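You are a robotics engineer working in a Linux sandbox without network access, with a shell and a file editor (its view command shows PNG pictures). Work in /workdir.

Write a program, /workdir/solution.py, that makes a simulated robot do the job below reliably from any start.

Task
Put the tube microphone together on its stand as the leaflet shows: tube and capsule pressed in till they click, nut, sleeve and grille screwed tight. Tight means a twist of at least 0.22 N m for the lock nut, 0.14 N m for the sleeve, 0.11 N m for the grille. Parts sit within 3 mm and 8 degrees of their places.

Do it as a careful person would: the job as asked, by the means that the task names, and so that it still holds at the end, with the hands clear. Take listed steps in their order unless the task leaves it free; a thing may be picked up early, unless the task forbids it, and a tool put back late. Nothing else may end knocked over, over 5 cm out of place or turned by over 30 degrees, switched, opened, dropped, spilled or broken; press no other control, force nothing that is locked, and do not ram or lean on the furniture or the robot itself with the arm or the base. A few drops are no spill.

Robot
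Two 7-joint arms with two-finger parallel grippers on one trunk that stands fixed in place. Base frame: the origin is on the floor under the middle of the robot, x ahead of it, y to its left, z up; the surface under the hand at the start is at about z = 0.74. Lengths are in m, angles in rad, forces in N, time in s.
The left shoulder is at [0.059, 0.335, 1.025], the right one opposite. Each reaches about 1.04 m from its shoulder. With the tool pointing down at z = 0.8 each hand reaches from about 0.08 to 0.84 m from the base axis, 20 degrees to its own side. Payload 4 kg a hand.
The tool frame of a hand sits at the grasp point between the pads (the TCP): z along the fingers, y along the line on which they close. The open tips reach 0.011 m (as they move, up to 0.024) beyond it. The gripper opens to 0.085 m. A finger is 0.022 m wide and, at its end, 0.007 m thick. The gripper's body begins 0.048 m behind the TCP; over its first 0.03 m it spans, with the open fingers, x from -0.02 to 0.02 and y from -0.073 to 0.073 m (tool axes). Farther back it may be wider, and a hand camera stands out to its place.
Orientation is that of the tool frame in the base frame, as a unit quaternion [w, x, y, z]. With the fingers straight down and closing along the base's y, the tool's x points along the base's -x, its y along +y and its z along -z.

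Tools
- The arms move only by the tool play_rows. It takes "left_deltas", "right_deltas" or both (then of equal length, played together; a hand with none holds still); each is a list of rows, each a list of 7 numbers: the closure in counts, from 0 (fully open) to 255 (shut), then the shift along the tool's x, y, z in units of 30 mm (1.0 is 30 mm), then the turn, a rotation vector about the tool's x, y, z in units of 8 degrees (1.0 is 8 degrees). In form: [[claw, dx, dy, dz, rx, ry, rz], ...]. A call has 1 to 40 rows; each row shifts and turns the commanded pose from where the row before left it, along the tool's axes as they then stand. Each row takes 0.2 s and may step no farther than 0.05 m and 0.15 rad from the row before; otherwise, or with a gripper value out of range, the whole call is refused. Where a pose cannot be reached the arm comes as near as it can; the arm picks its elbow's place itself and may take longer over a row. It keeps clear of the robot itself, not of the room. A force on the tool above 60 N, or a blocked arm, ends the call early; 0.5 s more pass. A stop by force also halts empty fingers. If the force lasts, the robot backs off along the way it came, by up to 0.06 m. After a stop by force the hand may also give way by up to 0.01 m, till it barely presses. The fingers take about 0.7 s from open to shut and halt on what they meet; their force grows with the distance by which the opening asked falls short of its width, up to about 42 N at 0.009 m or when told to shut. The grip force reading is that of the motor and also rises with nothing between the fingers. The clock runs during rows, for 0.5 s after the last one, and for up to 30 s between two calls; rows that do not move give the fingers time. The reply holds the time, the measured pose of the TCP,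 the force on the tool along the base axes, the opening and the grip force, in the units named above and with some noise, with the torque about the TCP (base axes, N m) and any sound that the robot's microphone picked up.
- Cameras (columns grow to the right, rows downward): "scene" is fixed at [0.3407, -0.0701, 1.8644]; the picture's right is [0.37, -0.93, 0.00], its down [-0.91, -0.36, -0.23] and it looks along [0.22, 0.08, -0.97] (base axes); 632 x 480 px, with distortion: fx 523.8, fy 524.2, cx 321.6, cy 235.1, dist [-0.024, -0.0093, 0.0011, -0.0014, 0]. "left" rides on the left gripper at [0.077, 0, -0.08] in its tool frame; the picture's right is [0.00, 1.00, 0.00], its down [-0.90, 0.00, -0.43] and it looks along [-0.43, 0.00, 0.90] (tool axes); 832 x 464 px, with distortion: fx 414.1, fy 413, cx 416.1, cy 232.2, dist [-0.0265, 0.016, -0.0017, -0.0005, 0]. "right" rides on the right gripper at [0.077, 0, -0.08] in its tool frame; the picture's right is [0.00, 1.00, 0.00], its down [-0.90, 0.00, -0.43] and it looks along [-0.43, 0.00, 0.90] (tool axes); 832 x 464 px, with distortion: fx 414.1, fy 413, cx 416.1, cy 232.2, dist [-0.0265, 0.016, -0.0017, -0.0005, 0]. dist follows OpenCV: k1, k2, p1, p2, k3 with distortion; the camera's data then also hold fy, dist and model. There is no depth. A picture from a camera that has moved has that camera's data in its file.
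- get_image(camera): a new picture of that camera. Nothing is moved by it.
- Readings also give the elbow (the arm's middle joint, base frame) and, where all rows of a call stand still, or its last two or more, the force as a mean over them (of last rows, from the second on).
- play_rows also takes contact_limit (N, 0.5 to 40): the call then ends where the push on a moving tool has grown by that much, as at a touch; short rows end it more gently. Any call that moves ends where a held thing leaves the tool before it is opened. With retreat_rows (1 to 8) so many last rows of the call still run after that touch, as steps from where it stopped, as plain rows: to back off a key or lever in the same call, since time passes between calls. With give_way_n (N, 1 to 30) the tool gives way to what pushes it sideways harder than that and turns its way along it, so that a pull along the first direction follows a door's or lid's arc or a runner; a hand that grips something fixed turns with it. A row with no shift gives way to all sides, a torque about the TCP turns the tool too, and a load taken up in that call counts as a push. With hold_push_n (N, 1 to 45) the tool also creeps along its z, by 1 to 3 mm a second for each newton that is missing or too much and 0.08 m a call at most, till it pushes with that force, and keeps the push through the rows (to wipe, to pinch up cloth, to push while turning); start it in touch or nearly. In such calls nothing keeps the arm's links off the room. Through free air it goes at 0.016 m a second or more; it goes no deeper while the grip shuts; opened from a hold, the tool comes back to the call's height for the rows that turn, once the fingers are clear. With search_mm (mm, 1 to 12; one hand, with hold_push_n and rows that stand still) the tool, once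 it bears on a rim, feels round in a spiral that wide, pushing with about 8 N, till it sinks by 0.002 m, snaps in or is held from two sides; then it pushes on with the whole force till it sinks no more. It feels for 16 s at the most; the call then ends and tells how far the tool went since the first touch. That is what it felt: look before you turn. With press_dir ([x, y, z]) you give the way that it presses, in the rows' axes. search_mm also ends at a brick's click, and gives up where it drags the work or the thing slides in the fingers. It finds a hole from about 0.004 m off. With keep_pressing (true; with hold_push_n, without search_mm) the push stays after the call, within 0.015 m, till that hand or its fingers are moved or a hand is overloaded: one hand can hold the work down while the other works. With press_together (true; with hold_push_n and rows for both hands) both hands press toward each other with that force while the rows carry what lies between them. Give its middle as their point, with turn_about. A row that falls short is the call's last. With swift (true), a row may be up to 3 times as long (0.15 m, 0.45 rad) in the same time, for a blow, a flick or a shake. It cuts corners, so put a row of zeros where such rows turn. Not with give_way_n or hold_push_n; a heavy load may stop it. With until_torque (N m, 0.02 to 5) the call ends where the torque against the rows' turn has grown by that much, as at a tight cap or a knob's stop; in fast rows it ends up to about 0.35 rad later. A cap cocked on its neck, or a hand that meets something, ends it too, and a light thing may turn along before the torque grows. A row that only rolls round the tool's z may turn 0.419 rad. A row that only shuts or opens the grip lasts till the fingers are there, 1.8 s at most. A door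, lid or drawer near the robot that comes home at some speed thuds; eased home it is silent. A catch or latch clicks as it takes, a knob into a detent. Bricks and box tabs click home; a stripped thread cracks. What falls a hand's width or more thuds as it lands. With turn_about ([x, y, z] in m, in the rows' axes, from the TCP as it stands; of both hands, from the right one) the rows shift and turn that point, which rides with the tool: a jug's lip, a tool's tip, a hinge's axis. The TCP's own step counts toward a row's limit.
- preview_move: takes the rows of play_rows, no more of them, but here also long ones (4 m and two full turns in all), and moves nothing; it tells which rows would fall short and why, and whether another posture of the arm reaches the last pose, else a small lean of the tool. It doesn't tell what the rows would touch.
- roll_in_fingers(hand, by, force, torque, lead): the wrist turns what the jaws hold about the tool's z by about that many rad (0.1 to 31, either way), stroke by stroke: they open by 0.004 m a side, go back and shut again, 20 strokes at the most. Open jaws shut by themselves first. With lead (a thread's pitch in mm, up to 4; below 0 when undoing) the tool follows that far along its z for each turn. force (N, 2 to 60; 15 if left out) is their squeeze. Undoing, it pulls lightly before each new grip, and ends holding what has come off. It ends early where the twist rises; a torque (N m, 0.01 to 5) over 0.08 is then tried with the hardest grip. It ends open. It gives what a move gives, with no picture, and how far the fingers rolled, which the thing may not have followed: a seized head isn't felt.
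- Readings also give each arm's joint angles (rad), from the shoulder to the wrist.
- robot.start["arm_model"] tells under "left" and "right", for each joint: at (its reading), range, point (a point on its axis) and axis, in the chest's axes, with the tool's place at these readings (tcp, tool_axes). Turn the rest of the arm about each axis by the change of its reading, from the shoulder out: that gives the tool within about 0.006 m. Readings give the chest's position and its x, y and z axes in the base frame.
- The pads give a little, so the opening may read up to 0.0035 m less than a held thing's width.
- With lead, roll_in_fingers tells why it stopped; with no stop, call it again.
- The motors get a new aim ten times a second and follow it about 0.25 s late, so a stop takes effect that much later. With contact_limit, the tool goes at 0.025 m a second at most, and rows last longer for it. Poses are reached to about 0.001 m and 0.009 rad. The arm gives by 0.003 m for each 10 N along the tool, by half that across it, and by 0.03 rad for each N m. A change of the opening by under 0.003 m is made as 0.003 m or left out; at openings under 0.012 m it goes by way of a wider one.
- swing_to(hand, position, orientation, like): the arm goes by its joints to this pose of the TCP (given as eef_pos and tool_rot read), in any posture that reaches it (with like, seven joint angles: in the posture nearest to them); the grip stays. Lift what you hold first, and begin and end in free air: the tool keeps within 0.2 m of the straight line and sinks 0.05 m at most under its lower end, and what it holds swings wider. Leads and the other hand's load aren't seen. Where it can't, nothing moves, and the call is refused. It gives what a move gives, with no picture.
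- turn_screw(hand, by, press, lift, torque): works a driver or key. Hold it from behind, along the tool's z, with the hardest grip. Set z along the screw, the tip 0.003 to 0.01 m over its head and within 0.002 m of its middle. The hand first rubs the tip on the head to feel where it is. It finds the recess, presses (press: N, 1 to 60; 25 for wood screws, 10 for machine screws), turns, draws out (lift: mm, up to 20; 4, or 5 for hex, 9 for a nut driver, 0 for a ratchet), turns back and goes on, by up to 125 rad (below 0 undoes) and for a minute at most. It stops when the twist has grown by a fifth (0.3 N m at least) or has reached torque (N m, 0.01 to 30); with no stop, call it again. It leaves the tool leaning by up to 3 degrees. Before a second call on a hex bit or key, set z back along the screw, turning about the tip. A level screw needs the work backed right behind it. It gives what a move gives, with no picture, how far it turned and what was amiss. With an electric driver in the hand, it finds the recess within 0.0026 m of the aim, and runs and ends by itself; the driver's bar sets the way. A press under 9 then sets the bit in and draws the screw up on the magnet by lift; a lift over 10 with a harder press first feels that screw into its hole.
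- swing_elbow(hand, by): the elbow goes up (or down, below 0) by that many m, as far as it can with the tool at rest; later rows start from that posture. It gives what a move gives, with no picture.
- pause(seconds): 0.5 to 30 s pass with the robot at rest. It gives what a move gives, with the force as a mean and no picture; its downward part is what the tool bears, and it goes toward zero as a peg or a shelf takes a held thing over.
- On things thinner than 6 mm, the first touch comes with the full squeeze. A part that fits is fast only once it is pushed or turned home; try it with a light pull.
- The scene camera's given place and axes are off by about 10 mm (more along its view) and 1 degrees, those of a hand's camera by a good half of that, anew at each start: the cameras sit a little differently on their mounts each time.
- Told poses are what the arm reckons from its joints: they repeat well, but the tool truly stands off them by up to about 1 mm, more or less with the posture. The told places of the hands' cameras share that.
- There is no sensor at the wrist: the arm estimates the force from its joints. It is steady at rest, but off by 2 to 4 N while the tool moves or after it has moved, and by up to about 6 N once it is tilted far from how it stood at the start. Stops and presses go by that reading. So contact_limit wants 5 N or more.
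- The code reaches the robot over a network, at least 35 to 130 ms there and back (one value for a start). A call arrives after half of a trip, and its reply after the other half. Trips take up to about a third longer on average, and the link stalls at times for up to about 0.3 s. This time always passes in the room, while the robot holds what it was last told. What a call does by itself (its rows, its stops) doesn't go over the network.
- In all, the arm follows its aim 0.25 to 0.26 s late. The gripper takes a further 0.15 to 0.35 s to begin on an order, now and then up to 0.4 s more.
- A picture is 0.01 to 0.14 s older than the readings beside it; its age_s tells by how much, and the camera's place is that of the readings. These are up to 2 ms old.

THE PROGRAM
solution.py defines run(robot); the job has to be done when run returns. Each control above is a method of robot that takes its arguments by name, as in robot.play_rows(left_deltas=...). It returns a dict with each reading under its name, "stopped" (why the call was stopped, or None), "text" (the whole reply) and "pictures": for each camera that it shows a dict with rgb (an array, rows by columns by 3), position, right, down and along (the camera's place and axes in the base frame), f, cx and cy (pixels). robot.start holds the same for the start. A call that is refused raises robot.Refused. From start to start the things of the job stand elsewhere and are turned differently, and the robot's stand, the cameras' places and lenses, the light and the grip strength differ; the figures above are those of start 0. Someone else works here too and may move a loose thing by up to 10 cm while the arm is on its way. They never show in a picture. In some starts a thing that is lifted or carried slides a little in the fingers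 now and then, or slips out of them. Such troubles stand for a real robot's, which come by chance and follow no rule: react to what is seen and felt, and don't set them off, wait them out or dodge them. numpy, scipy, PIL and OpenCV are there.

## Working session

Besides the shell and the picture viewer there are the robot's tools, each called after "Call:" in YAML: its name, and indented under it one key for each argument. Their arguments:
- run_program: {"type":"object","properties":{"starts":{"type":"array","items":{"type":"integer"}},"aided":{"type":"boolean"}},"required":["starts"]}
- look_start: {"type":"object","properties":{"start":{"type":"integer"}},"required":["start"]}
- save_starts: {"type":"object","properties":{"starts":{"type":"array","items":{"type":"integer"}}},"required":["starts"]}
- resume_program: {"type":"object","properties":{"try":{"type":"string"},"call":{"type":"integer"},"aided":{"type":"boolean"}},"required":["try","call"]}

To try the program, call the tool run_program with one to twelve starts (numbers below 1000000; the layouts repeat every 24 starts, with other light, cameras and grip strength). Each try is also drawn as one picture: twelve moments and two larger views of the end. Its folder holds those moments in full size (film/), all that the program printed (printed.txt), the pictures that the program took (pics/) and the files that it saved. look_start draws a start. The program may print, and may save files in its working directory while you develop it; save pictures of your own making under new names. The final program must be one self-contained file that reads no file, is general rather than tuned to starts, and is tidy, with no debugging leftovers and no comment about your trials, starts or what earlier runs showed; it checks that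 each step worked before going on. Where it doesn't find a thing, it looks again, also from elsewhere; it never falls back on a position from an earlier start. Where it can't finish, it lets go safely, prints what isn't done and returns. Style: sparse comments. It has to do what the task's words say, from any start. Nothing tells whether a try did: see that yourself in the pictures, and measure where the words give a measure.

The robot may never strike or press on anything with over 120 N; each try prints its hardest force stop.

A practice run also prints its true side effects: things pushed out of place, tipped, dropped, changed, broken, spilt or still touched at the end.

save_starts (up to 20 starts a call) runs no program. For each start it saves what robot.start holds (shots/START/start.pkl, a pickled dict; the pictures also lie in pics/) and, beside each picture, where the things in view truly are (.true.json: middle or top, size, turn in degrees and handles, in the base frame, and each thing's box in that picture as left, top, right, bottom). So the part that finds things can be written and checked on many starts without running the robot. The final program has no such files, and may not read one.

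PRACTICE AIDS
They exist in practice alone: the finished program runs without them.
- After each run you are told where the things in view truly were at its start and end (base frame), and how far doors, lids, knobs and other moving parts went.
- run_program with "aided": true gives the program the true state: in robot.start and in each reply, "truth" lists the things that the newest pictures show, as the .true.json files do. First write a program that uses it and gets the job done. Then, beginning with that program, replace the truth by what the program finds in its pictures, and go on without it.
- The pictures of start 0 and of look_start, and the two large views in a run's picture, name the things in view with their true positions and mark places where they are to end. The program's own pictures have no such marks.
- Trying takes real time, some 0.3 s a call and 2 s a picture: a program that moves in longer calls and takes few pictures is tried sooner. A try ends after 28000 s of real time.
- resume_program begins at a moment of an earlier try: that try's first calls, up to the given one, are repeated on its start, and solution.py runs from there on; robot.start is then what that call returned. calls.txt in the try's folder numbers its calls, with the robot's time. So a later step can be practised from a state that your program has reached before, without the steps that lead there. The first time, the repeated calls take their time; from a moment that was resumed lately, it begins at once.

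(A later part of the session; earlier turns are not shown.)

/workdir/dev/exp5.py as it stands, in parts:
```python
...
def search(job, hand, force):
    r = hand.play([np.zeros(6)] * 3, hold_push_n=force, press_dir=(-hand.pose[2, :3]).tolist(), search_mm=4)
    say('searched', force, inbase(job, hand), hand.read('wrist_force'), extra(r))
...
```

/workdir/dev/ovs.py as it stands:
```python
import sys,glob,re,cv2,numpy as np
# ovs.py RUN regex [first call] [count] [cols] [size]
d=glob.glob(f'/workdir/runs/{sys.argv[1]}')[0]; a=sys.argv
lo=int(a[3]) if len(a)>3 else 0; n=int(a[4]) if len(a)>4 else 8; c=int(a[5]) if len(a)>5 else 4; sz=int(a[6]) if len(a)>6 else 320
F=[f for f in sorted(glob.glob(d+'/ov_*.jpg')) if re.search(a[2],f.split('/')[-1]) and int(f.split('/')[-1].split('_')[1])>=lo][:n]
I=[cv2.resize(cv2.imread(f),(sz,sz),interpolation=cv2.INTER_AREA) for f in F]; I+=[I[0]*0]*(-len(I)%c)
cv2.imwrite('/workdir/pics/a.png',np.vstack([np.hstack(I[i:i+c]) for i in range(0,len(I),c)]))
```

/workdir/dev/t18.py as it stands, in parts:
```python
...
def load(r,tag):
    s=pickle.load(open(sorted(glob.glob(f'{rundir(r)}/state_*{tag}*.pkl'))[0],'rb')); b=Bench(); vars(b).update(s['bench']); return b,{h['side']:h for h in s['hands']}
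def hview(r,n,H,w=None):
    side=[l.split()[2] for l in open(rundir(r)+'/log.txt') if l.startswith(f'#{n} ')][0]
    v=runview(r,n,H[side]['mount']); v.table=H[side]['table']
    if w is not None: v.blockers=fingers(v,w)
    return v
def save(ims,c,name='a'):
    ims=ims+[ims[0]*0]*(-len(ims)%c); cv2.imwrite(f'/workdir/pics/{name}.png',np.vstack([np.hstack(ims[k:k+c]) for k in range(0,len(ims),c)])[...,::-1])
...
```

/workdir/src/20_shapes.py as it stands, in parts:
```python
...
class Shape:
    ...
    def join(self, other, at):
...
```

Call:
run_program:
  starts: [414,420,421,422,423,424]

```text
start 414: the program ran to its end; ended at 1293 s after 517 calls; force stops 0; side effects: none; picture: runs/040_start414/film.png
truly, at the start (base frame, m): stand base middle [0.713, 0.056, 0.768], turned -80.0 degrees; rubber ring middle [0.686, 0.353, 0.745], turned -81.0 degrees; shock mount middle [0.577, 0.402, 0.751], turned 8.0 degrees; microphone body middle [0.696, 0.237, 0.763], turned 29.0 degrees; pop filter middle [0.657, -0.14, 0.851], turned -54.0 degrees; lock nut middle [0.483, 0.208, 0.749], turned 173.0 degrees; vacuum tube middle [0.568, 0.108, 0.75], turned -57.0 degrees; sleeve middle [0.452, 0.036, 0.763], turned 17.0 degrees; capsule middle [0.803, -0.091, 0.752], turned -168.0 degrees; grille middle [0.56, -0.012, 0.763], turned 95.0 degrees; parts holder middle [0.6, -0.181, 0.752], turned -54.0 degrees
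truly, at the end (base frame, m): stand base middle [0.714, 0.056, 0.768], turned -80.0 degrees; shock mount middle [0.717, 0.056, 0.787], turned -79.0 degrees; microphone body middle [0.702, 0.053, 0.803], turned -30.0 degrees; pop filter middle [0.642, 0.043, 0.865], turned -80.0 degrees; lock nut middle [0.765, 0.065, 0.797], turned -49.0 degrees; sleeve middle [0.702, 0.053, 0.861], turned -178.0 degrees; grille middle [0.702, 0.053, 0.925], turned -170.0 degrees
The microphone is assembled.
calls 517 real 1352s

start 420: the program ran to its end; ended at 1192 s after 414 calls; force stops 0; side effects: none; picture: runs/040_start420/film.png
truly, at the start (base frame, m): stand base middle [0.695, 0.112, 0.768], turned -96.0 degrees; rubber ring middle [0.716, -0.08, 0.745], turned 5.0 degrees; shock mount middle [0.728, 0.295, 0.751], turned -80.0 degrees; microphone body middle [0.827, 0.406, 0.763], turned -142.0 degrees; pop filter middle [0.725, -0.182, 0.851], turned -99.0 degrees; lock nut middle [0.532, 0.261, 0.749], turned -104.0 degrees; vacuum tube middle [0.545, 0.13, 0.75], turned 177.0 degrees; sleeve middle [0.835, -0.189, 0.763], turned 100.0 degrees; capsule middle [0.641, -0.26, 0.752], turned 81.0 degrees; grille middle [0.506, -0.022, 0.763], turned 84.0 degrees; parts holder middle [0.655, -0.171, 0.752], turned -99.0 degrees
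truly, at the end (base frame, m): stand base middle [0.695, 0.111, 0.768], turned -96.0 degrees; shock mount middle [0.699, 0.111, 0.787], turned -96.0 degrees; microphone body middle [0.684, 0.113, 0.803], turned 160.0 degrees; pop filter middle [0.624, 0.118, 0.865], turned -95.0 degrees; lock nut middle [0.747, 0.106, 0.797], turned 35.0 degrees; sleeve middle [0.684, 0.113, 0.861], turned -159.0 degrees; grille middle [0.684, 0.113, 0.925], turned 151.0 degrees
ring: the fingers did not shut on it; trying again
The microphone is assembled.
calls 412 real 1270s

start 421: the program ran to its end; ended at 1157 s after 433 calls; force stops 0; side effects: none; picture: runs/040_start421/film.png
truly, at the start (base frame, m): stand base middle [0.685, 0.095, 0.768], turned -90.0 degrees; rubber ring middle [0.665, 0.276, 0.745], turned 35.0 degrees; shock mount middle [0.671, 0.437, 0.751], turned -171.0 degrees; microphone body middle [0.505, 0.341, 0.763], turned 93.0 degrees; pop filter middle [0.775, -0.25, 0.851], turned -114.0 degrees; lock nut middle [0.753, 0.229, 0.749], turned 79.0 degrees; vacuum tube middle [0.551, -0.022, 0.75], turned 113.0 degrees; sleeve middle [0.676, -0.092, 0.763], turned -128.0 degrees; capsule middle [0.54, -0.176, 0.752], turned -32.0 degrees; grille middle [0.557, 0.23, 0.763], turned 150.0 degrees
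truly, at the end (base frame, m): stand base middle [0.686, 0.095, 0.768], turned -90.0 degrees; shock mount middle [0.688, 0.094, 0.787], turned -90.0 degrees; microphone body middle [0.673, 0.094, 0.803], turned 41.0 degrees; pop filter middle [0.612, 0.095, 0.865], turned -90.0 degrees; lock nut middle [0.738, 0.095, 0.797], turned 91.0 degrees; sleeve middle [0.673, 0.094, 0.861], turned 150.0 degrees; grille middle [0.673, 0.094, 0.925], turned -154.0 degrees
ring: it is not on its seat; trying again
The microphone is assembled.
calls 433 real 1260s

start 422: the program ran to its end; ended at 1282 s after 434 calls; force stops 0; side effects: none; picture: runs/040_start422/film.png
truly, at the start (base frame, m): stand base middle [0.586, 0.088, 0.768], turned 6.0 degrees; rubber ring middle [0.609, 0.369, 0.745], turned -19.0 degrees; shock mount middle [0.729, 0.33, 0.751], turned -167.0 degrees; microphone body middle [0.379, 0.165, 0.763], turned 123.0 degrees; pop filter middle [0.75, -0.18, 0.851], turned -90.0 degrees; lock nut middle [0.728, 0.449, 0.749], turned 35.0 degrees; vacuum tube middle [0.684, -0.09, 0.75], turned 161.0 degrees; sleeve middle [0.754, -0.319, 0.763], turned -77.0 degrees; capsule middle [0.686, -0.129, 0.752], turned -23.0 degrees; grille middle [0.76, -0.028, 0.763], turned -100.0 degrees
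truly, at the end (base frame, m): stand base middle [0.587, 0.087, 0.768], turned 6.0 degrees; shock mount middle [0.587, 0.09, 0.787], turned 6.0 degrees; microphone body middle [0.589, 0.074, 0.803], turned -5.0 degrees; pop filter middle [0.594, 0.015, 0.865], turned 6.0 degrees; lock nut middle [0.581, 0.139, 0.797], turned -6.0 degrees; sleeve middle [0.589, 0.074, 0.861], turned -166.0 degrees; grille middle [0.589, 0.074, 0.925], turned 52.0 degrees
capsule: no way to grip it; trying again
capsule: no way to grip it; trying again
capsule: no way to grip it; trying again
The microphone is assembled.
calls 434 real 1328s

start 423: the program ran to its end; ended at 1490 s after 531 calls; force stops 0; side effects: none; picture: runs/040_start423/film.png
truly, at the start (base frame, m): stand base middle [0.639, 0.243, 0.768], turned -97.0 degrees; rubber ring middle [0.491, 0.268, 0.745], turned 63.0 degrees; shock mount middle [0.458, 0.467, 0.751], turned -35.0 degrees; microphone body middle [0.783, 0.535, 0.763], turned -159.0 degrees; pop filter middle [0.775, -0.096, 0.851], turned -99.0 degrees; lock nut middle [0.696, 0.422, 0.749], turned -112.0 degrees; vacuum tube middle [0.635, 0.055, 0.75], turned 84.0 degrees; sleeve middle [0.441, 0.195, 0.763], turned 24.0 degrees; capsule middle [0.559, -0.014, 0.752], turned 5.0 degrees; grille middle [0.524, 0.085, 0.763], turned -104.0 degrees
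truly, at the end (base frame, m): stand base middle [0.639, 0.243, 0.768], turned -97.0 degrees; shock mount middle [0.642, 0.243, 0.787], turned -97.0 degrees; microphone body middle [0.627, 0.245, 0.803], turned 143.0 degrees; pop filter middle [0.419, 0.432, 0.747], turned 45.0 degrees; lock nut middle [0.691, 0.237, 0.797], turned -20.0 degrees; sleeve middle [0.627, 0.245, 0.861], turned -107.0 degrees; grille middle [0.627, 0.245, 0.925], turned 110.0 degrees
filter: it is not on its seat; trying again
Traceback (most recent call last):
  File "solution.py", line 2428, in _
    try: return old(self)
                ~~~^^^^^^
  File "solution.py", line 1879, in assemble
    self.persist(name, lambda: self.work_on(name))
    ~~~~~~~~~~~~^^^^^^^^^^^^^^^^^^^^^^^^^^^^^^^^^^
  File "solution.py", line 1892, in persist
    raise Trouble(f"no success with the {title}")
<run_path>.Trouble: no success with the filter

Stopped: no success with the filter
Not done: pop filter in its socket
calls 531 real 1534s

start 424: the program ran to its end; ended at 1140 s after 384 calls; force stops 0; side effects: none; picture: runs/040_start424/film.png
truly, at the start (base frame, m): stand base middle [0.485, 0.032, 0.768], turned -155.0 degrees; rubber ring middle [0.825, 0.426, 0.745], turned -106.0 degrees; shock mount middle [0.393, 0.314, 0.751], turned -177.0 degrees; microphone body middle [0.652, 0.382, 0.763], turned -85.0 degrees; pop filter middle [0.727, -0.156, 0.851], turned -85.0 degrees; lock nut middle [0.542, 0.266, 0.749], turned 39.0 degrees; vacuum tube middle [0.608, -0.221, 0.75], turned -124.0 degrees; sleeve middle [0.732, -0.304, 0.763], turned -101.0 degrees; capsule middle [0.461, -0.204, 0.752], turned -84.0 degrees; grille middle [0.672, 0.159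, 0.763], turned -50.0 degrees; parts holder middle [0.658, -0.161, 0.752], turned -85.0 degrees
truly, at the end (base frame, m): stand base middle [0.486, 0.032, 0.768], turned -155.0 degrees; shock mount middle [0.487, 0.03, 0.787], turned -156.0 degrees; microphone body middle [0.482, 0.045, 0.803], turned -157.0 degrees; pop filter middle [0.456, 0.1, 0.865], turned -156.0 degrees; lock nut middle [0.508, -0.015, 0.797], turned 80.0 degrees; sleeve middle [0.482, 0.045, 0.861], turned -76.0 degrees; grille middle [0.482, 0.045, 0.925], turned 53.0 degrees
nut: the left hand did not get to its place: stopped in row 1 (left hand): the force on the tool changed by as much as was asked; the commanded pose now lies on the row's line, as far along as the tool got; trying again
The microphone is assembled.
calls 384 real 1231s
```

```bash
cd /workdir; awk '/== filter/{f=1} f' runs/040_start423/log.txt | cut -c1-190 | head -120
```

```text
  == filter real 1043s
  plan filter 0.9 right (75, 0) direct open 36 1s
#318 play_rows 1 rows claw 147 sum [0. 0. 0. 0. 0. 0.] t=943.9 pos=[0.2688, -0.5193, 1.1] F=[-0.7, 0.3, 1.2] T=[-0.16, 0.18, 0.08] w=0.0351 g=0.1
#319 swing_to left t=946.8 pos=[0.2698, 0.5208, 1.1001] F=[-1.1, -0.4, -1.2] T=[-0.02, -0.02, -0.06] w=0.0588 g=0.2
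#320 swing_to right t=951.5 pos=[0.7544, -0.1838, 0.8628] F=[-2.7, -3.7, 4.8] T=[-0.75, 0.48, -0.41] w=0.0351 g=0.0
#321 get_image right
  spot holder [775.3 -94.6 740.8] z=[ 0. -0.  1.] hx=-9.1 moved [-0.4 -0.4  0. ] 0.1 sup 0.42 col 0.94 [0.42]
  spot filter in holder True 0.39
  plan filter 0.0 right (75, 0) direct open 36 1s
#322 play_rows 3 rows claw 147 sum [ 0.01  0.06  1.41  0.02  0.01 -0.  ] contact_limit=10 t=954.6 pos=[0.7643, -0.144, 0.8525] F=[-1.7, -2.6, 3.8] T=[-0.44, 0.39, -0.32] w=0.0351 g=0.0
#323 get_image right
  spot holder [775.4 -94.8 740.8] z=[ 0. -0.  1.] hx=-9.1 moved [ 0.1 -0.3  0. ] 0.0 sup 0.39 col 0.95 [0.39]
  spot filter in holder True 0.3
#324 play_rows 4 rows claw 147 sum [-0.    0.    1.33 -0.    0.    0.  ] contact_limit=8 t=957.0 pos=[0.7718, -0.107, 0.8419] F=[-3.2, -3.8, 4.9] T=[-0.58, 0.28, -0.6] w=0.0351 g=0.0
#325 play_rows 1 rows claw 255 sum [0. 0. 0. 0. 0. 0.] t=958.6 pos=[0.7719, -0.1071, 0.8418] F=[-2.8, -2.8, 4.7] T=[-0.52, 0.47, -0.51] w=0.0127 g=43.9
#326 play_rows 7 rows claw 255 sum [ 1.61 -0.   -0.44  0.03 -0.02 -0.03] contact_limit=30 t=961.2 pos=[0.7718, -0.1065, 0.892] F=[-2.0, -2.8, 2.7] T=[-0.33, 0.41, -0.47] w=0.0127 g=43.9
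#327 swing_to right t=963.4 pos=[0.638, 0.1484, 0.9372] F=[-1.8, -4.5, 3.8] T=[-0.56, 0.29, -0.49] w=0.0127 g=43.5
#328 get_image right
  held filter slid [-7.9  0.3 -5.7] turned [ 1.9 -5.  -0.5] sup [0.08 0.14]
  base moved [-0.5  1.8 -0. ] 0.04 sup [0.44 0.5 ]  
#329 swing_to right t=966.3 pos=[0.5707, 0.1737, 0.9305] F=[-2.9, -3.7, 4.4] T=[-0.63, 0.42, -0.43] w=0.0127 g=43.7
#330 swing_to right t=969.0 pos=[0.5619, 0.2398, 0.9221] F=[-2.0, -3.0, 3.0] T=[-0.64, 0.48, -0.38] w=0.0127 g=44.0
#331 get_image right
  held filter slid [-0.1 -0.3 -0.3] turned [0.  0.  0.1] sup [0.16 0.13]
  base moved [ 0.1 -0.3  0.2] 0.01 sup [0.39 0.36]  
#332 play_rows 3 rows claw 255 sum [-0.91  0.01  0.16 -0.   -0.   -0.01] contact_limit=10 t=971.5 pos=[0.5622, 0.2397, 0.8941] F=[-3.8, -3.2, 3.7] T=[-0.69, 0.49, -0.4] w=0.0127 g=44.1
#333 get_image right
  held filter slid [-2.2  0.9 11. ] turned [-2.6  3.1  0.2] sup [0.11 0.12]
  base moved [ 0.1 -0.   0. ] 0.41 sup [0.39 0.41]  
#334 play_rows 1 rows claw 255 sum [-0.15  0.03 -0.14  0.38 -0.39 -0.03] contact_limit=10 t=973.3 pos=[0.5617, 0.2345, 0.8896] F=[-2.0, -3.6, 3.0] T=[-0.41, 0.54, -0.24] w=0.0127 g=44.1
#335 play_rows 21 rows claw 255 sum [-1.01  0.    0.24  0.    0.    0.  ] contact_limit=6 t=976.7 pos=[0.5617, 0.2341, 0.8771] F=[-2.7, -4.1, 4.2] T=[-0.59, 0.39, -0.19] w=0.0127 g=43.8 | ["
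  lowered filter 12.0
#336 play_rows 27 rows claw 255 sum [-0.85  0.    0.2   0.    0.    0.  ] contact_limit=26.0 t=982.8 pos=[0.5634, 0.2384, 0.8762] F=[-3.9, -3.3, 4.8] T=[-0.61, 0.48, -0.6] w=0.0127 g=44.0 | 
#337 play_rows 1 rows claw 255 sum [0. 0. 0. 0. 0. 0.] t=983.6 pos=[0.5635, 0.2383, 0.8762] F=[-3.9, -3.2, 4.4] T=[-0.61, 0.47, -0.59] w=0.0127 g=44.2
#338 play_rows 1 rows claw 177 sum [0. 0. 0. 0. 0. 0.] t=984.9 pos=[0.5635, 0.2383, 0.8762] F=[-3.7, -3.4, 4.1] T=[-0.63, 0.45, -0.6] w=0.026 g=0.0
#339 play_rows 3 rows claw 177 sum [ 0.    0.   -1.67  0.01 -0.01  0.01] contact_limit=10 t=987.5 pos=[0.5573, 0.1892, 0.8859] F=[-2.2, -4.5, 5.2] T=[-0.68, 0.5, -0.52] w=0.026 g=0.1
#340 get_image right
#341 swing_to right t=989.2 pos=[0.6, 0.1636, 0.8675] F=[-2.6, -3.3, 4.5] T=[-0.58, 0.52, -0.55] w=0.026 g=0.0
#342 swing_to right t=990.7 pos=[0.5643, 0.1607, 0.9059] F=[-2.1, -2.9, 4.9] T=[-0.52, 0.26, -0.41] w=0.026 g=0.1
#343 get_image right
#344 swing_to right t=994.6 pos=[0.6823, 0.0441, 0.8826] F=[-2.8, -0.4, 2.2] T=[-0.13, 0.28, -0.41] w=0.026 g=0.1
#345 swing_to right t=999.8 pos=[0.6348, 0.0388, 1.3966] F=[-2.3, 0.8, -2.6] T=[-0.22, 0.37, 0.11] w=0.026 g=0.1
#346 swing_to right t=1005.0 pos=[0.411, 0.4784, 0.9584] F=[-1.8, -3.0, 2.7] T=[-0.14, 0.58, -0.12] w=0.026 g=0.1
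#347 swing_to right t=1008.3 pos=[0.4887, 0.2488, 0.93] F=[-2.3, -0.4, -0.6] T=[-0.02, 0.38, -0.11] w=0.026 g=0.1
#348 get_image right
  base moved [ 0.   0.4 -0.1] 0.01 sup [0.22 0.27]  
  seated filter [-0.3 -0.2 22.6] z=[ 0.039 -0.025  0.999] hx=3.4 sup 0.03 col 0.32 NO 2 False
  seated filter [ 6.3 -0.7 -1.7] z=[ 0.101 -0.096  0.99 ] hx=-0.4 sup 0.05 col 0.27 NO 2 True
  RECOVER it is not on its seat
#349 play_rows 3 rows claw 177 sum [ 0.02  0.02 -1.67  0.04 -0.02 -0.01] contact_limit=15 t=1016.3 pos=[0.4504, 0.2512, 0.9614] F=[-1.1, 0.9, -1.3] T=[-0.13, 0.31, -0.15] w=0.026 g=0.1
#350 pause seconds=0.5 t=1017.3
  == filter real 1102s
#351 swing_to right t=1021.3 pos=[0.4776, 0.2375, 0.9804] F=[-0.5, 1.1, 0.0] T=[-0.19, 0.38, -0.06] w=0.026 g=0.1
#352 get_image right
#353 swing_to right t=1030.5 pos=[0.4634, 0.2356, 0.9752] F=[-1.0, -0.4, 1.1] T=[0.2, 0.25, -0.12] w=0.026 g=0.1
#354 get_image right
  hunt filter [570.3 248.1 788. ] z=[ 0.396  0.895 -0.208] hx=50.1 sup 0.28 col 0.86
#355 swing_to right t=1065.0 pos=[0.811, -0.1071, 1.3293] F=[-3.4, -1.2, 0.5] T=[-0.06, 0.46, -0.06] w=0.026 g=0.0
#356 swing_to right t=1069.9 pos=[0.2686, -0.5202, 1.0993] F=[0.8, 0.2, 0.2] T=[0.05, 0.39, 0.06] w=0.026 g=0.1
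#357 swing_to left t=1075.2 pos=[0.6396, 0.3903, 0.931] F=[-1.7, 0.6, -1.3] T=[-0.31, -0.25, 0.01] w=0.0588 g=0.0
#358 get_image left
#359 swing_to left t=1079.0 pos=[0.5789, 0.3511, 0.9195] F=[-0.7, 1.9, 0.1] T=[-0.31, 0.07, 0.03] w=0.0585 g=0.0
#360 swing_to left t=1083.5 pos=[0.5179, 0.3094, 0.9076] F=[-3.4, 0.7, -1.3] T=[-0.13, -0.41, 0.18] w=0.0588 g=0.1
#361 get_image left
  hunt filter [571.6 244.7 785.3] z=[ 0.394  0.898 -0.195] hx=48.8 sup 0.37 col 0.60
  plan filter 1.5 left (90, 0) SHIFT open 36 4s
#362 play_rows 1 rows claw 147 sum [0. 0. 0. 0. 0. 0.] t=1114.7 pos=[0.5181, 0.3094, 0.9076] F=[-3.4, 0.8, -1.2] T=[-0.13, -0.39, 0.17] w=0.0369 g=0.1
#363 swing_to left t=1119.1 pos=[0.5636, 0.3289, 0.8877] F=[-0.3, 2.1, -0.1] T=[-0.2, 0.21, -0.08] w=0.0369 g=0.0
#364 swing_to left t=1121.3 pos=[0.5839, 0.3373, 0.878] F=[-2.9, 0.5, 0.5] T=[-0.01, -0.28, 0.4] w=0.0369 g=0.0
#365 swing_to left t=1123.9 pos=[0.609, 0.3475, 0.8658] F=[-0.3, 0.3, -1.9] T=[-0.1, -0.1, -0.12] w=0.0369 g=0.0
#366 get_image left
  hunt filter [799.8 418.5 746. ] z=[-0.984 -0.176  0.   ] hx=17.8 sup 0.25 col 0.96
  spot filter [571.8 244.3 785. ] z=[ 0.392  0.899 -0.193] hx=50.7 moved [ 0.2 -0.4 -0.3] 0.4 sup 0.50 col 0.95 [0.5, 0.06]
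  plan filter 0.5 left (90, 0) SHIFT open 36 4s
#367 play_rows 3 rows claw 147 sum [-0.01 -0.01  1.34 -0.05  0.02 -0.01] contact_limit=10 t=1132.2 pos=[0.6076, 0.3393, 0.827] F=[-2.5, -1.1, -0.4] T=[0.17, -0.54, 0.02] w=0.0364 g=0.0
#368 get_image left
  spot filter [571.6 244.1 785.1] z=[ 0.393  0.899 -0.192] hx=49.9 moved [-0.2 -0.2  0.1] 0.2 sup 0.48 col 0.96 [0.48]
#369 play_rows 4 rows claw 147 sum [-0.01  0.    1.33  0.02  0.01  0.01] contact_limit=8 t=1134.6 pos=[0.6078, 0.331, 0.7878] F=[-1.1, -0.2, -1.3] T=[0.08, -0.16, 0.23] w=0.0364 g=0.0
#370 play_rows 1 rows claw 255 sum [0. 0. 0. 0. 0. 0.] t=1135.9 pos=[0.6077, 0.3309, 0.7876] F=[-1.0, 0.0, -1.2] T=[0.06, -0.14, 0.22] w=0.0127 g=43.7
#371 play_rows 7 rows claw 255 sum [-0.32  0.12 -1.61 -0.01  0.    0.01] contact_limit=30 t=1138.5 pos=[0.6072, 0.3311, 0.8374] F=[-1.3, -0.4, -1.3] T=[0.16, -0.08, 0.06] w=0.0127 g=43.9
#372 get_image left
  held filter slid [ 0.1  0.2 -0.4] turned [-0. -0.  0.] sup [0.44 0.38]
#373 swing_to left t=1141.5 pos=[0.4371, 0.4526, 0.8172] F=[-1.2, 0.7, -1.1] T=[0.12, -0.12, 0.05] w=0.0127 g=44.0
#374 get_image left
  held filter slid [0. 0. 0.] turned [ 0.  0. -0.] sup [0.51 0.29]
#375 play_rows 37 rows claw 255 sum [ 0.   -0.25  1.79  0.02 -0.01  0.01] contact_limit=6 t=1150.1 pos=[0.4376, 0.4528, 0.7663] F=[-1.9, 1.4, 0.9] T=[-0.23, -0.07, 0.02] w=0.0127 g=43.7 | ["
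  lowered filter -2.5
#376 play_rows 1 rows claw 177 sum [0. 0. 0. 0. 0. 0.] t=1151.5 pos=[0.4376, 0.4528, 0.7663] F=[-1.6, 1.5, 0.3] T=[-0.23, -0.07, 0.01] w=0.0265 g=0.0
#377 play_rows 3 rows claw 177 sum [ 0.    0.   -1.67  0.    0.    0.  ] contact_limit=10 t=1154.3 pos=[0.432, 0.457, 0.8159] F=[-1.8, -0.6, 0.1] T=[0.17, -0.29, -0.08] w=0.0265 g=0.0
#378 pause seconds=0.5 t=1155.3
  == filter real 1270s
  plan filter 1.1 left (90, 1) SHIFT open 36 1s
#379 play_rows 1 rows claw 147 sum [0. 0. 0. 0. 0. 0.] t=1157.7 pos=[0.4321, 0.4571, 0.8161] F=[-1.6, -0.4, 0.1] T=[0.14, -0.28, -0.08] w=0.0364 g=0.0
#380 swing_to left t=1159.2 pos=[0.4298, 0.4404, 0.8469] F=[0.6, 0.2, -2.4] T=[0.17, 0.07, 0.21] w=0.0364 g=0.1
#381 get_image left
  hunt filter [374.8 386.2 746. ] z=[ 0.708  0.706 -0.   ] hx=36.8 sup 0.53 col 0.97
  spot filter [374.8 386.2 746. ] z=[ 0.708  0.706 -0.   ] hx=36.7 moved [-0.2  1.2  0. ] 0.1 sup 0.53 col 0.97 [0.53, 0.13]
  plan filter 0.2 left (90, 1) SHIFT open 36 1s
#382 play_rows 2 rows claw 147 sum [ 0.02 -0.03  1.33  0.   -0.    0.01] contact_limit=10 t=1164.0 pos=[0.4288, 0.4412, 0.807] F=[-1.4, -1.0, -0.1] T=[0.12, -0.24, -0.01] w=0.0364 g=0.1
#383 get_image left
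  spot filter [374.5 386.  746.1] z=[ 0.707  0.707 -0.   ] hx=42.8 moved [-0.3 -0.2  0. ] 0.1 sup 0.40 col 0.97 [0.4]
#384 play_rows 4 rows claw 147 sum [-0.01 -0.    1.33  0.   -0.   -0.01] contact_limit=8 t=1166.4 pos=[0.4291, 0.4414, 0.7673] F=[-1.4, 0.7, -0.8] T=[-0.1, -0.27, 0.14] w=0.0364 g=0.2
#385 play_rows 1 rows claw 255 sum [0. 0. 0. 0. 0. 0.] t=1167.8 pos=[0.429, 0.4413, 0.7672] F=[-1.5, 0.6, -0.8] T=[-0.1, -0.28, 0.14] w=0.0127 g=44.1
#386 play_rows 7 rows claw 255 sum [ 0.    0.   -1.67 -0.02  0.02  0.01] contact_limit=30 t=1170.4 pos=[0.4288, 0.441, 0.8171] F=[-0.9, 0.6, -2.1] T=[-0.15, -0.18, 0.08] w=0.0127 g=43.9
#387 get_image left
  held filter slid [ 0.4 -0.  -0.1] turned [-0.   0.   0.1] sup [0.46 0.46]
#388 swing_to left t=1176.3 pos=[0.4406, 0.4106, 0.8174] F=[0.3, -0.1, -1.6] T=[-0.03, 0.08, 0.09] w=0.0127 g=44.1
#389 get_image left
  held filter slid [ 0.  0. -0.] turned [ 0.  -0.  -0.1] sup [0.45 0.41]
#390 play_rows 36 rows claw 255 sum [ 0.01  0.01  1.76 -0.02 -0.04  0.02] contact_limit=6 t=1184.7 pos=[0.4405, 0.4099, 0.7671] F=[0.1, -0.5, -0.7] T=[0.3, 0.15, -0.12] w=0.0127 g=44.0 | ["s
  lowered filter -3.2
#391 play_rows 1 rows claw 177 sum [0. 0. 0. 0. 0. 0.] t=1185.9 pos=[0.4405, 0.4099, 0.7671] F=[0.2, -0.5, -1.4] T=[0.27, 0.07, -0.13] w=0.0265 g=0.0
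#392 play_rows 3 rows claw 177 sum [ 0.    0.   -1.67  0.    0.    0.  ] contact_limit=10 t=1188.5 pos=[0.4405, 0.4101, 0.817] F=[-2.2, 2.6, -2.0] T=[-0.36, -0.35, 0.03] w=0.0265 g=0.1
#393 pause seconds=0.5 t=1189.6
  == filter real 1298s
  plan filter 1.1 left (90, 0) SHIFT open 36 1s
#394 play_rows 1 rows claw 147 sum [0. 0. 0. 0. 0. 0.] t=1192.0 pos=[0.4405, 0.4101, 0.817] F=[-2.2, 2.6, -1.9] T=[-0.37, -0.35, 0.03] w=0.0364 g=0.0
#395 swing_to left t=1193.0 pos=[0.4302, 0.4201, 0.847] F=[-1.4, 0.7, -3.7] T=[-0.04, -0.22, -0.03] w=0.0364 g=0.0
#396 get_image left
  hunt filter [494.5 355.  746.1] z=[-0.707  0.708 -0.   ] hx=135.2 sup 0.53 col 0.98
```

View /workdir/runs/040_start423/film.png

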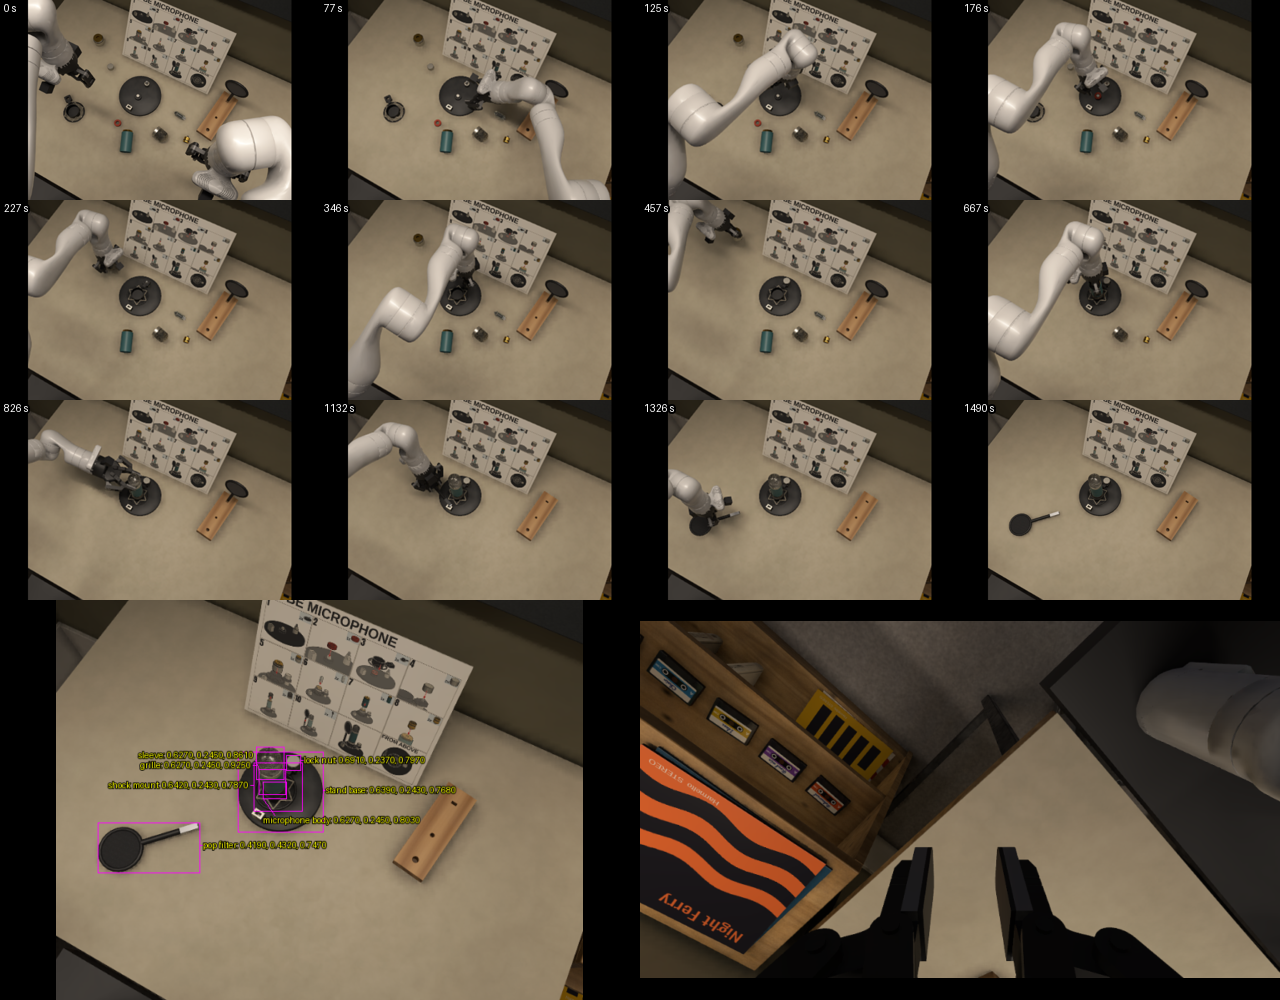

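```bash
cd /workdir/dev; cat > t94.py <<'E'
from t90 import *
r='040_start423'
b,H=load(r,'filter')
ims=[]
for n in (323,328,331,333,340,343):
    v=hview(r,n,H)
    im=(255*(np.clip(v.raw,0,255)/255.)**0.6).astype(np.uint8)
    ims.append(im)
save(ims,2)
E
python3 t94.py; cd ..; grep -h "held filter" runs/03[7-9]*/log.txt runs/040*/log.txt | cut -c1-100 | head -70
```

```text
  held filter slid [-0.5  0.2 -0.1] turned [-0.   0.  -0.1] sup [0.35 0.38]
  held filter slid [-0.1 -0.1  0.1] turned [ 0.  0. -0.] sup [0.32 0.3 ]
  held filter slid [ 0.   0.1 -0. ] turned [ 0. -0. -0.] sup [0.27 0.32]
  held filter slid [ 0.1  0.  -0. ] turned [-0.  0. -0.] sup [0.27 0.3 ]
  held filter slid [-0.2 -0.5  6.4] turned [-0.4  2.   0.4] sup [0.32 0.2 ]
  held filter slid [-0.4 -0.1  0.5] turned [ 0.   0.1 -0. ] sup [0.35 0.34]
  held filter slid [ 0.3  0.  -0.3] turned [-0. -0. -0.] sup [0.31 0.27]
  held filter slid [-0.4  0.1  0.4] turned [ 0.6  0.  -0.1] sup [0.29 0.3 ]
  held filter slid [ 0.2  0.1 -0.1] turned [-2.   0.3  0.4] sup [0.22 0.22]
  held filter slid [-0.  -0.1 -0.1] turned [ 0.  0. -0.] sup [0.33 0.27]
  held filter slid [ 0. -0.  0.] turned [-0. -0.  0.] sup [0.3  0.25]
  held filter slid [-0.7  0.5 -0.2] turned [-0.   0.2 -0.3] sup [0.45 0.34]
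  held filter slid [ 0.  -0.  -0.3] turned [ 3.   0.1 -0.9] sup [0.33 0.25]
  held filter slid [ 0.1  0.  -0.1] turned [ 0. -0. -0.] sup [0.28 0.25]
  held filter slid [ 0.  -0.1 -0. ] turned [-0.  0. -0.] sup [0.28 0.28]
  held filter slid [-0.5  0.  -0.2] turned [-0. -0.  0.] sup [0.2  0.25]
  held filter slid [ 0. -0.  0.] turned [0. 0. 0.] sup [0.22 0.21]
  held filter slid [ 0.  0. -0.] turned [ 0. -0. -0.] sup [0.24 0.25]
  held filter slid [-0.1  0.4 -0.4] turned [ 0.   0.  -0.1] sup [0.25 0.2 ]
  held filter slid [-0.4 -0.1  0.3] turned [-0. -0.  0.] sup [0.31 0.33]
  held filter slid [0.1 0.  0.1] turned [-0. -0. -0.] sup [0.28 0.22]
  held filter slid [ 0.2 -0.  -0.3] turned [ 0.   0.  -0.1] sup [0.26 0.27]
  held filter slid [ 0.1 -0.  -0.1] turned [ 0. -0. -0.] sup [0.2  0.22]
  held filter slid [-0.1  0.   0.1] turned [ 0.  0. -0.] sup [0.21 0.25]
  held filter slid [ 0.6  0.5 -1.3] turned [-0.3 -0.5 -0. ] sup [0.15 0.13]
  held filter slid [-0.1 -0.2  0.1] turned [ 0.  -0.   0.1] sup [0.2  0.21]
  held filter slid [ 0.1  0.1 -0.1] turned [ 0. -0. -0.] sup [0.2  0.19]
  held filter slid [ 0.2  0.1 -0. ] turned [-0. -0. -0.] sup [0.22 0.21]
  held filter slid [ 0.2 -0.2 -0.2] turned [0.1 0.  0. ] sup [0.31 0.29]
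  held filter slid [-0.1  0.2 -0.1] turned [-0.   0.  -0.1] sup [0.23 0.2 ]
  held filter slid [ 0.4  0.4 -0.1] turned [-0.5  0.2 -0. ] sup [0.3  0.31]
  held filter slid [ 0.  -0.  -0.1] turned [ 0. -0.  0.] sup [0.2 0.2]
  held filter slid [-0.   0.1 -0. ] turned [-0. -0. -0.] sup [0.26 0.26]
  held filter slid [-0.2 -0.1 -1.5] turned [-0.2 -0.   0. ] sup [0.3  0.21]
  held filter slid [-0.2  0.1  0.1] turned [-0.   0.  -0.1] sup [0.3  0.34]
  held filter slid [ 0.1 -0.1 -0.1] turned [-0. -0.  0.] sup [0.3  0.25]
  held filter slid [ 0.6  0.  -0.6] turned [-0.   0.1  0.1] sup [0.25 0.41]
  held filter slid [ 0.2 -0.1  0.3] turned [-0.1  0.1  0. ] sup [0.37 0.26]
  held filter slid [ 0.1  0.2 -0.1] turned [-0.  -0.  -0.1] sup [0.3 0.2]
  held filter slid [-3.4  0.1 -3.8] turned [ 2.  -3.1 -0.5] sup [0.32 0.3 ]
  held filter slid [-2.7  0.1 -7.1] turned [-0.5 -5.5  0. ] sup [0.3  0.25]
  held filter slid [-0. -0.  0.] turned [-0. -0.  0.] sup [0.39 0.34]
  held filter slid [ 0. -0. -0.] turned [-0. -0.  0.] sup [0.4  0.35]
  held filter slid [-4.2 -0.2 -3.9] turned [-0.5 -3.2  0.3] sup [0.33 0.27]
  held filter slid [-0.1  0.1  0.1] turned [-0.1 -0.  -0. ] sup [0.36 0.32]
  held filter slid [ 0. -0. -0.] turned [0. 0. 0.] sup [0.35 0.29]
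  held filter slid [-1.9  0.   2.2] turned [-2.6  0.   0.7] sup [0.45 0.37]
  held filter slid [-0.1  0.1  0.1] turned [ 0.  0. -0.] sup [0.31 0.42]
  held filter slid [0.  0.1 0. ] turned [ 0.  0. -0.] sup [0.38 0.42]
  held filter slid [ 0.   0.  -0.1] turned [-0. -0. -0.] sup [0.33 0.36]
  held filter slid [-0.  -0.1 -0.1] turned [0.  0.1 0.1] sup [0.37 0.29]
  held filter slid [ 0.1 -0.2  0.6] turned [0.1 0.3 0. ] sup [0.29 0.32]
  held filter slid [-0.  -0.  -0.1] turned [ 0. -0. -0.] sup [0.19 0.27]
  held filter slid [-0.3  0.  -0.3] turned [-0.  0.  0.] sup [0.13 0.12]
  held filter slid [0.2 0.1 0.2] turned [0. 0. 0.] sup [0.23 0.16]
  held filter slid [-0.  0. -0.] turned [-0. -0. -0.] sup [0.22 0.16]
  held filter slid [ 0.6 -0.2 -0.6] turned [0.3 0.3 0. ] sup [0.34 0.26]
  held filter slid [ 0.  -0.1 -0.1] turned [ 0. -0.  0.] sup [0.3  0.34]
  held filter slid [ 0.   0.2 -0. ] turned [-0.  -0.  -0.1] sup [0.24 0.36]
  held filter slid [-0.4  0.2 -0.6] turned [-0.   0.1 -0. ] sup [0.39 0.36]
  held filter slid [-0.1 -0.2  0.2] turned [0. 0. 0.] sup [0.36 0.36]
  held filter slid [-0.   0.2 -0.2] turned [-0.  -0.1 -0.1] sup [0.29 0.38]
  held filter slid [ 0.  -0.   0.1] turned [ 0.  0. -0.] sup [0.39 0.31]
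  held filter slid [-1.5  0.1  1.1] turned [-0.1  0.3  0.1] sup [0.25 0.23]
  held filter slid [-0.  -0.   0.1] turned [0. 0. 0.] sup [0.34 0.35]
  held filter slid [ 0.1  0.1 -0.1] turned [ 0.  0. -0.] sup [0.31 0.33]
  held filter slid [-0.1  0.   0. ] turned [-0. -0. -0.] sup [0.31 0.28]
  held filter slid [-1.  -0.   0.3] turned [-0.1  0.2 -0.1] sup [0.33 0.3 ]
  held filter slid [ 0. -0. -0.] turned [ 0. -0. -0.] sup [0.33 0.33]
  held filter slid [-0.  0.  0.] turned [ 0. -0. -0.] sup [0.32 0.3 ]
```

View /workdir/pics/a.png

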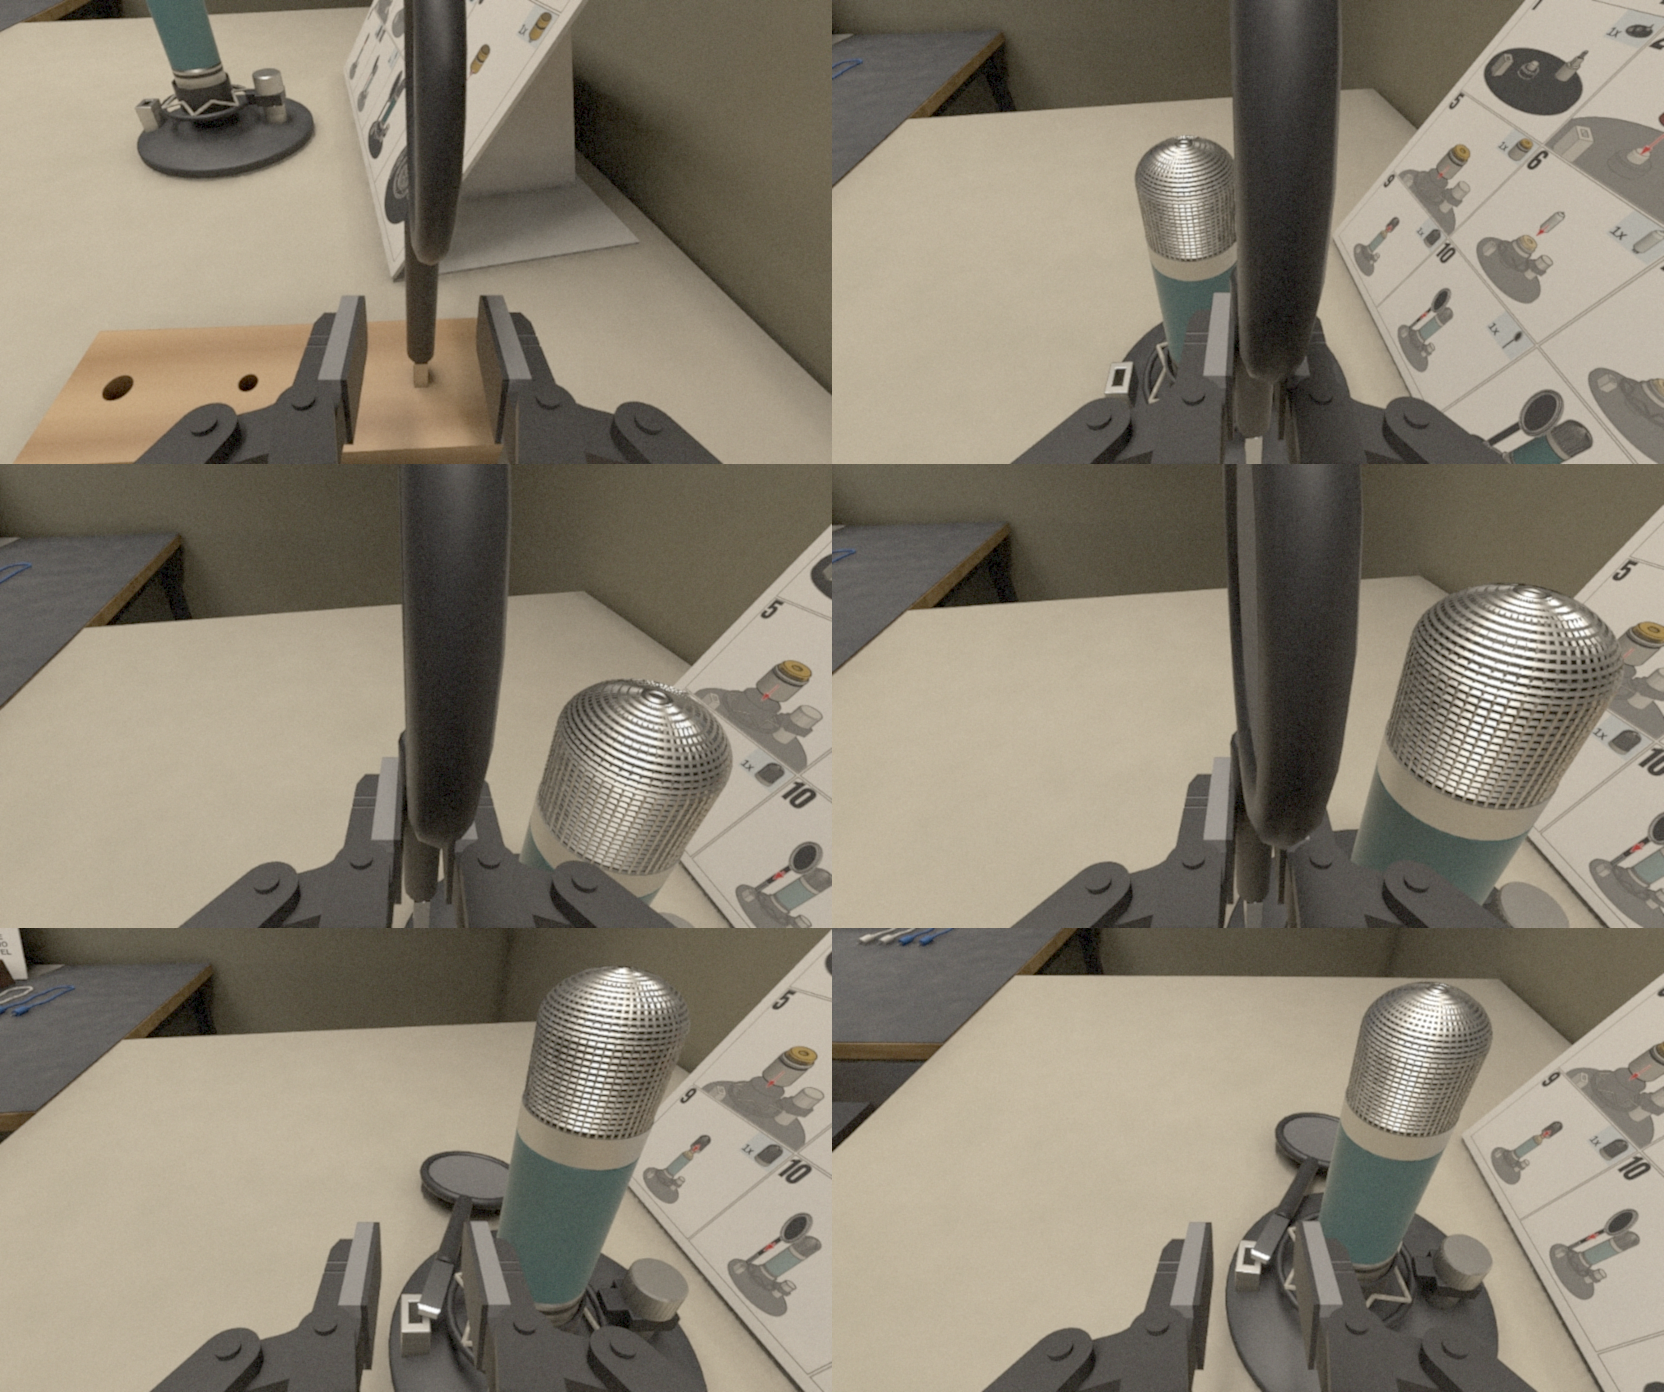

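```bash
cd /workdir; python3 dev/ovs.py 040_start423 'held_filter|spot_filter' 318 6 3 480; for d in runs/03[2-9]* runs/040*; do echo -n "${d:5}: "; awk '/== filter/{f=1} f' $d/log.txt | python3 -c "
import sys,re
o=[];z=None
for l in sys.stdin:
    m=re.search(r'pos=\[\S+, \S+, (\S+)\]',l)
    if l.startswith('#') and m:
        if z is not None and ('contact_limit=2' in l or 'search_mm' in l) and 'claw 255' in l and not 'limit=30' in l: o.append(('S' if 'search' in l else 'P')+'%.1f'%(last+(float(m[1])-z)*1000))
        now=float(m[1])
    if 'lowered filter' in l: last=float(l.split()[-1]); z=now; o.append('L%.1f'%last)
    if '== filter' in l or 'RECOVER' in l: z=None; o.append('|' if '==' in l else 'REC')
    if 'seated filter' in l and 'False' in l: o.append('seen'+re.search(r'\[[^]]*\]',l)[0].replace('  ',' '))
print(' '.join(o)[:200])
"; done
```

```text
032_start250: | L14.3 P-0.1 seen[-0.1 -0.2 -0. ] REC
032_start251: 
032_start253: | L20.3 L19.8 S12.3 P9.4 seen[0.2 0.4 8.4] seen[0.1 0.1 6.5] REC | L16.0 P1.7 seen[ 0.3 -0.2 1.3] REC
032_start255: | L13.9 P1.1 seen[ 0.2 -0.2 2.1] REC
032_start257: 
032_start272: | L17.0 P3.2 seen[-0.4 -0.  2.6] seen[-0.3 0.3 -1.3] REC
033_start259: 
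033_start261: 
033_start262: 
033_start264: 
033_start265: 
033_start267: 
034_start251: 
034_start257: | REC L-7.2 | REC | REC
034_start259: | REC L-5.5 | REC | REC
034_start261: 
034_start262: | REC | REC
034_start264: | REC L24.0 | REC | REC
035_start262: | L21.1 L21.1 S12.2 P-1.8 seen[ 0. -0.7 0.1] seen[ 0.8 -0.2 -0. ] REC
036_start264: | REC | L-1.4 | REC | REC | REC | REC | REC
037_start336: | L21.4 L21.5 S13.0 P6.0 seen[ 0.1 -0.4 3. ] seen[-0.2 -0.  6. ] seen[-0.  0. -3.1] seen[-1. -0.8 10.5] REC | L21.8 L21.3 S12.6 P-0.9 seen[-0.1 0.1 -0.6] seen[ 0.4 -0.3 -0.7] REC
037_start347: 
037_start353: | L14.8 P0.5 seen[ 0.1 -0.2 1. ] REC
037_start355: | L20.4 L20.4 S10.0 P-1.7 seen[-0. -0.2 -2.2] seen[ 0.1 -0.5 -1.7] REC
037_start357: 
037_start358: | L13.3 P-0.3 seen[0.3 0. 1.4] REC
038_start347: | L14.9 P0.4 seen[ 0.2 -0.1 -0.6] REC | L14.4 P0.1 seen[0. 0.2 0.2] REC | L23.4 L23.5 S14.2 P1.3 seen[ 0.5 0. -1.4] REC | REC
038_start357: | L14.5 P0.6 seen[-0.  0.4 -0.1] REC
038_start402: | L14.6 P0.5 seen[-0.7 0.8 -0.5] REC
038_start405: | L15.0 P0.4 seen[-0.  0.7 -0.9] REC
038_start410: | L22.2 L21.7 S-0.1 P-0.5 seen[-0.3 0.3 -0. ] REC
038_start413: | L12.9 P-1.4 seen[-0.1 0.2 1.9] REC
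039_start412: | L20.1 L12.5 P-0.6 seen[ 0.5 -0.3 -0.5] REC
039_start414: 
039_start415: | L14.8 P0.4 seen[-0.6 0.1 -0.4] REC
039_start416: | L16.8 P2.7 seen[-0.2 -0.  2. ] REC
039_start417: | L1.0 P0.9 seen[ 0.2 -0.3 0.7] REC
039_start418: | L22.0 L0.2 P0.1 seen[ 0.5 -0.1 -0.4] REC
040_start414: | L21.2 L21.1 S-1.3 P-0.9 seen[ 0.2 -0.1 -0.4] REC
040_start420: | L13.5 P-0.8 seen[-0.2 -0. -0.4] REC
040_start421: | L22.7 L22.1 S2.1 P-0.1 seen[ 0.5 -0.1 1.5] REC
040_start422: | L12.1 P-0.5 seen[ 0.1 0.2 -0.7] REC
040_start423: | L12.0 P11.1 seen[-0.3 -0.2 22.6] REC | L-2.5 | L-3.2 | L-3.0 | L-2.4 | L-1.8 | L-2.1 | L0.3 | L-3.1 | L-3.1 | L-1.8 | L0.5 REC
040_start424: | L21.9 L22.0 S12.4 P-0.4 seen[ 0.1 -0.1 0.1] REC
```

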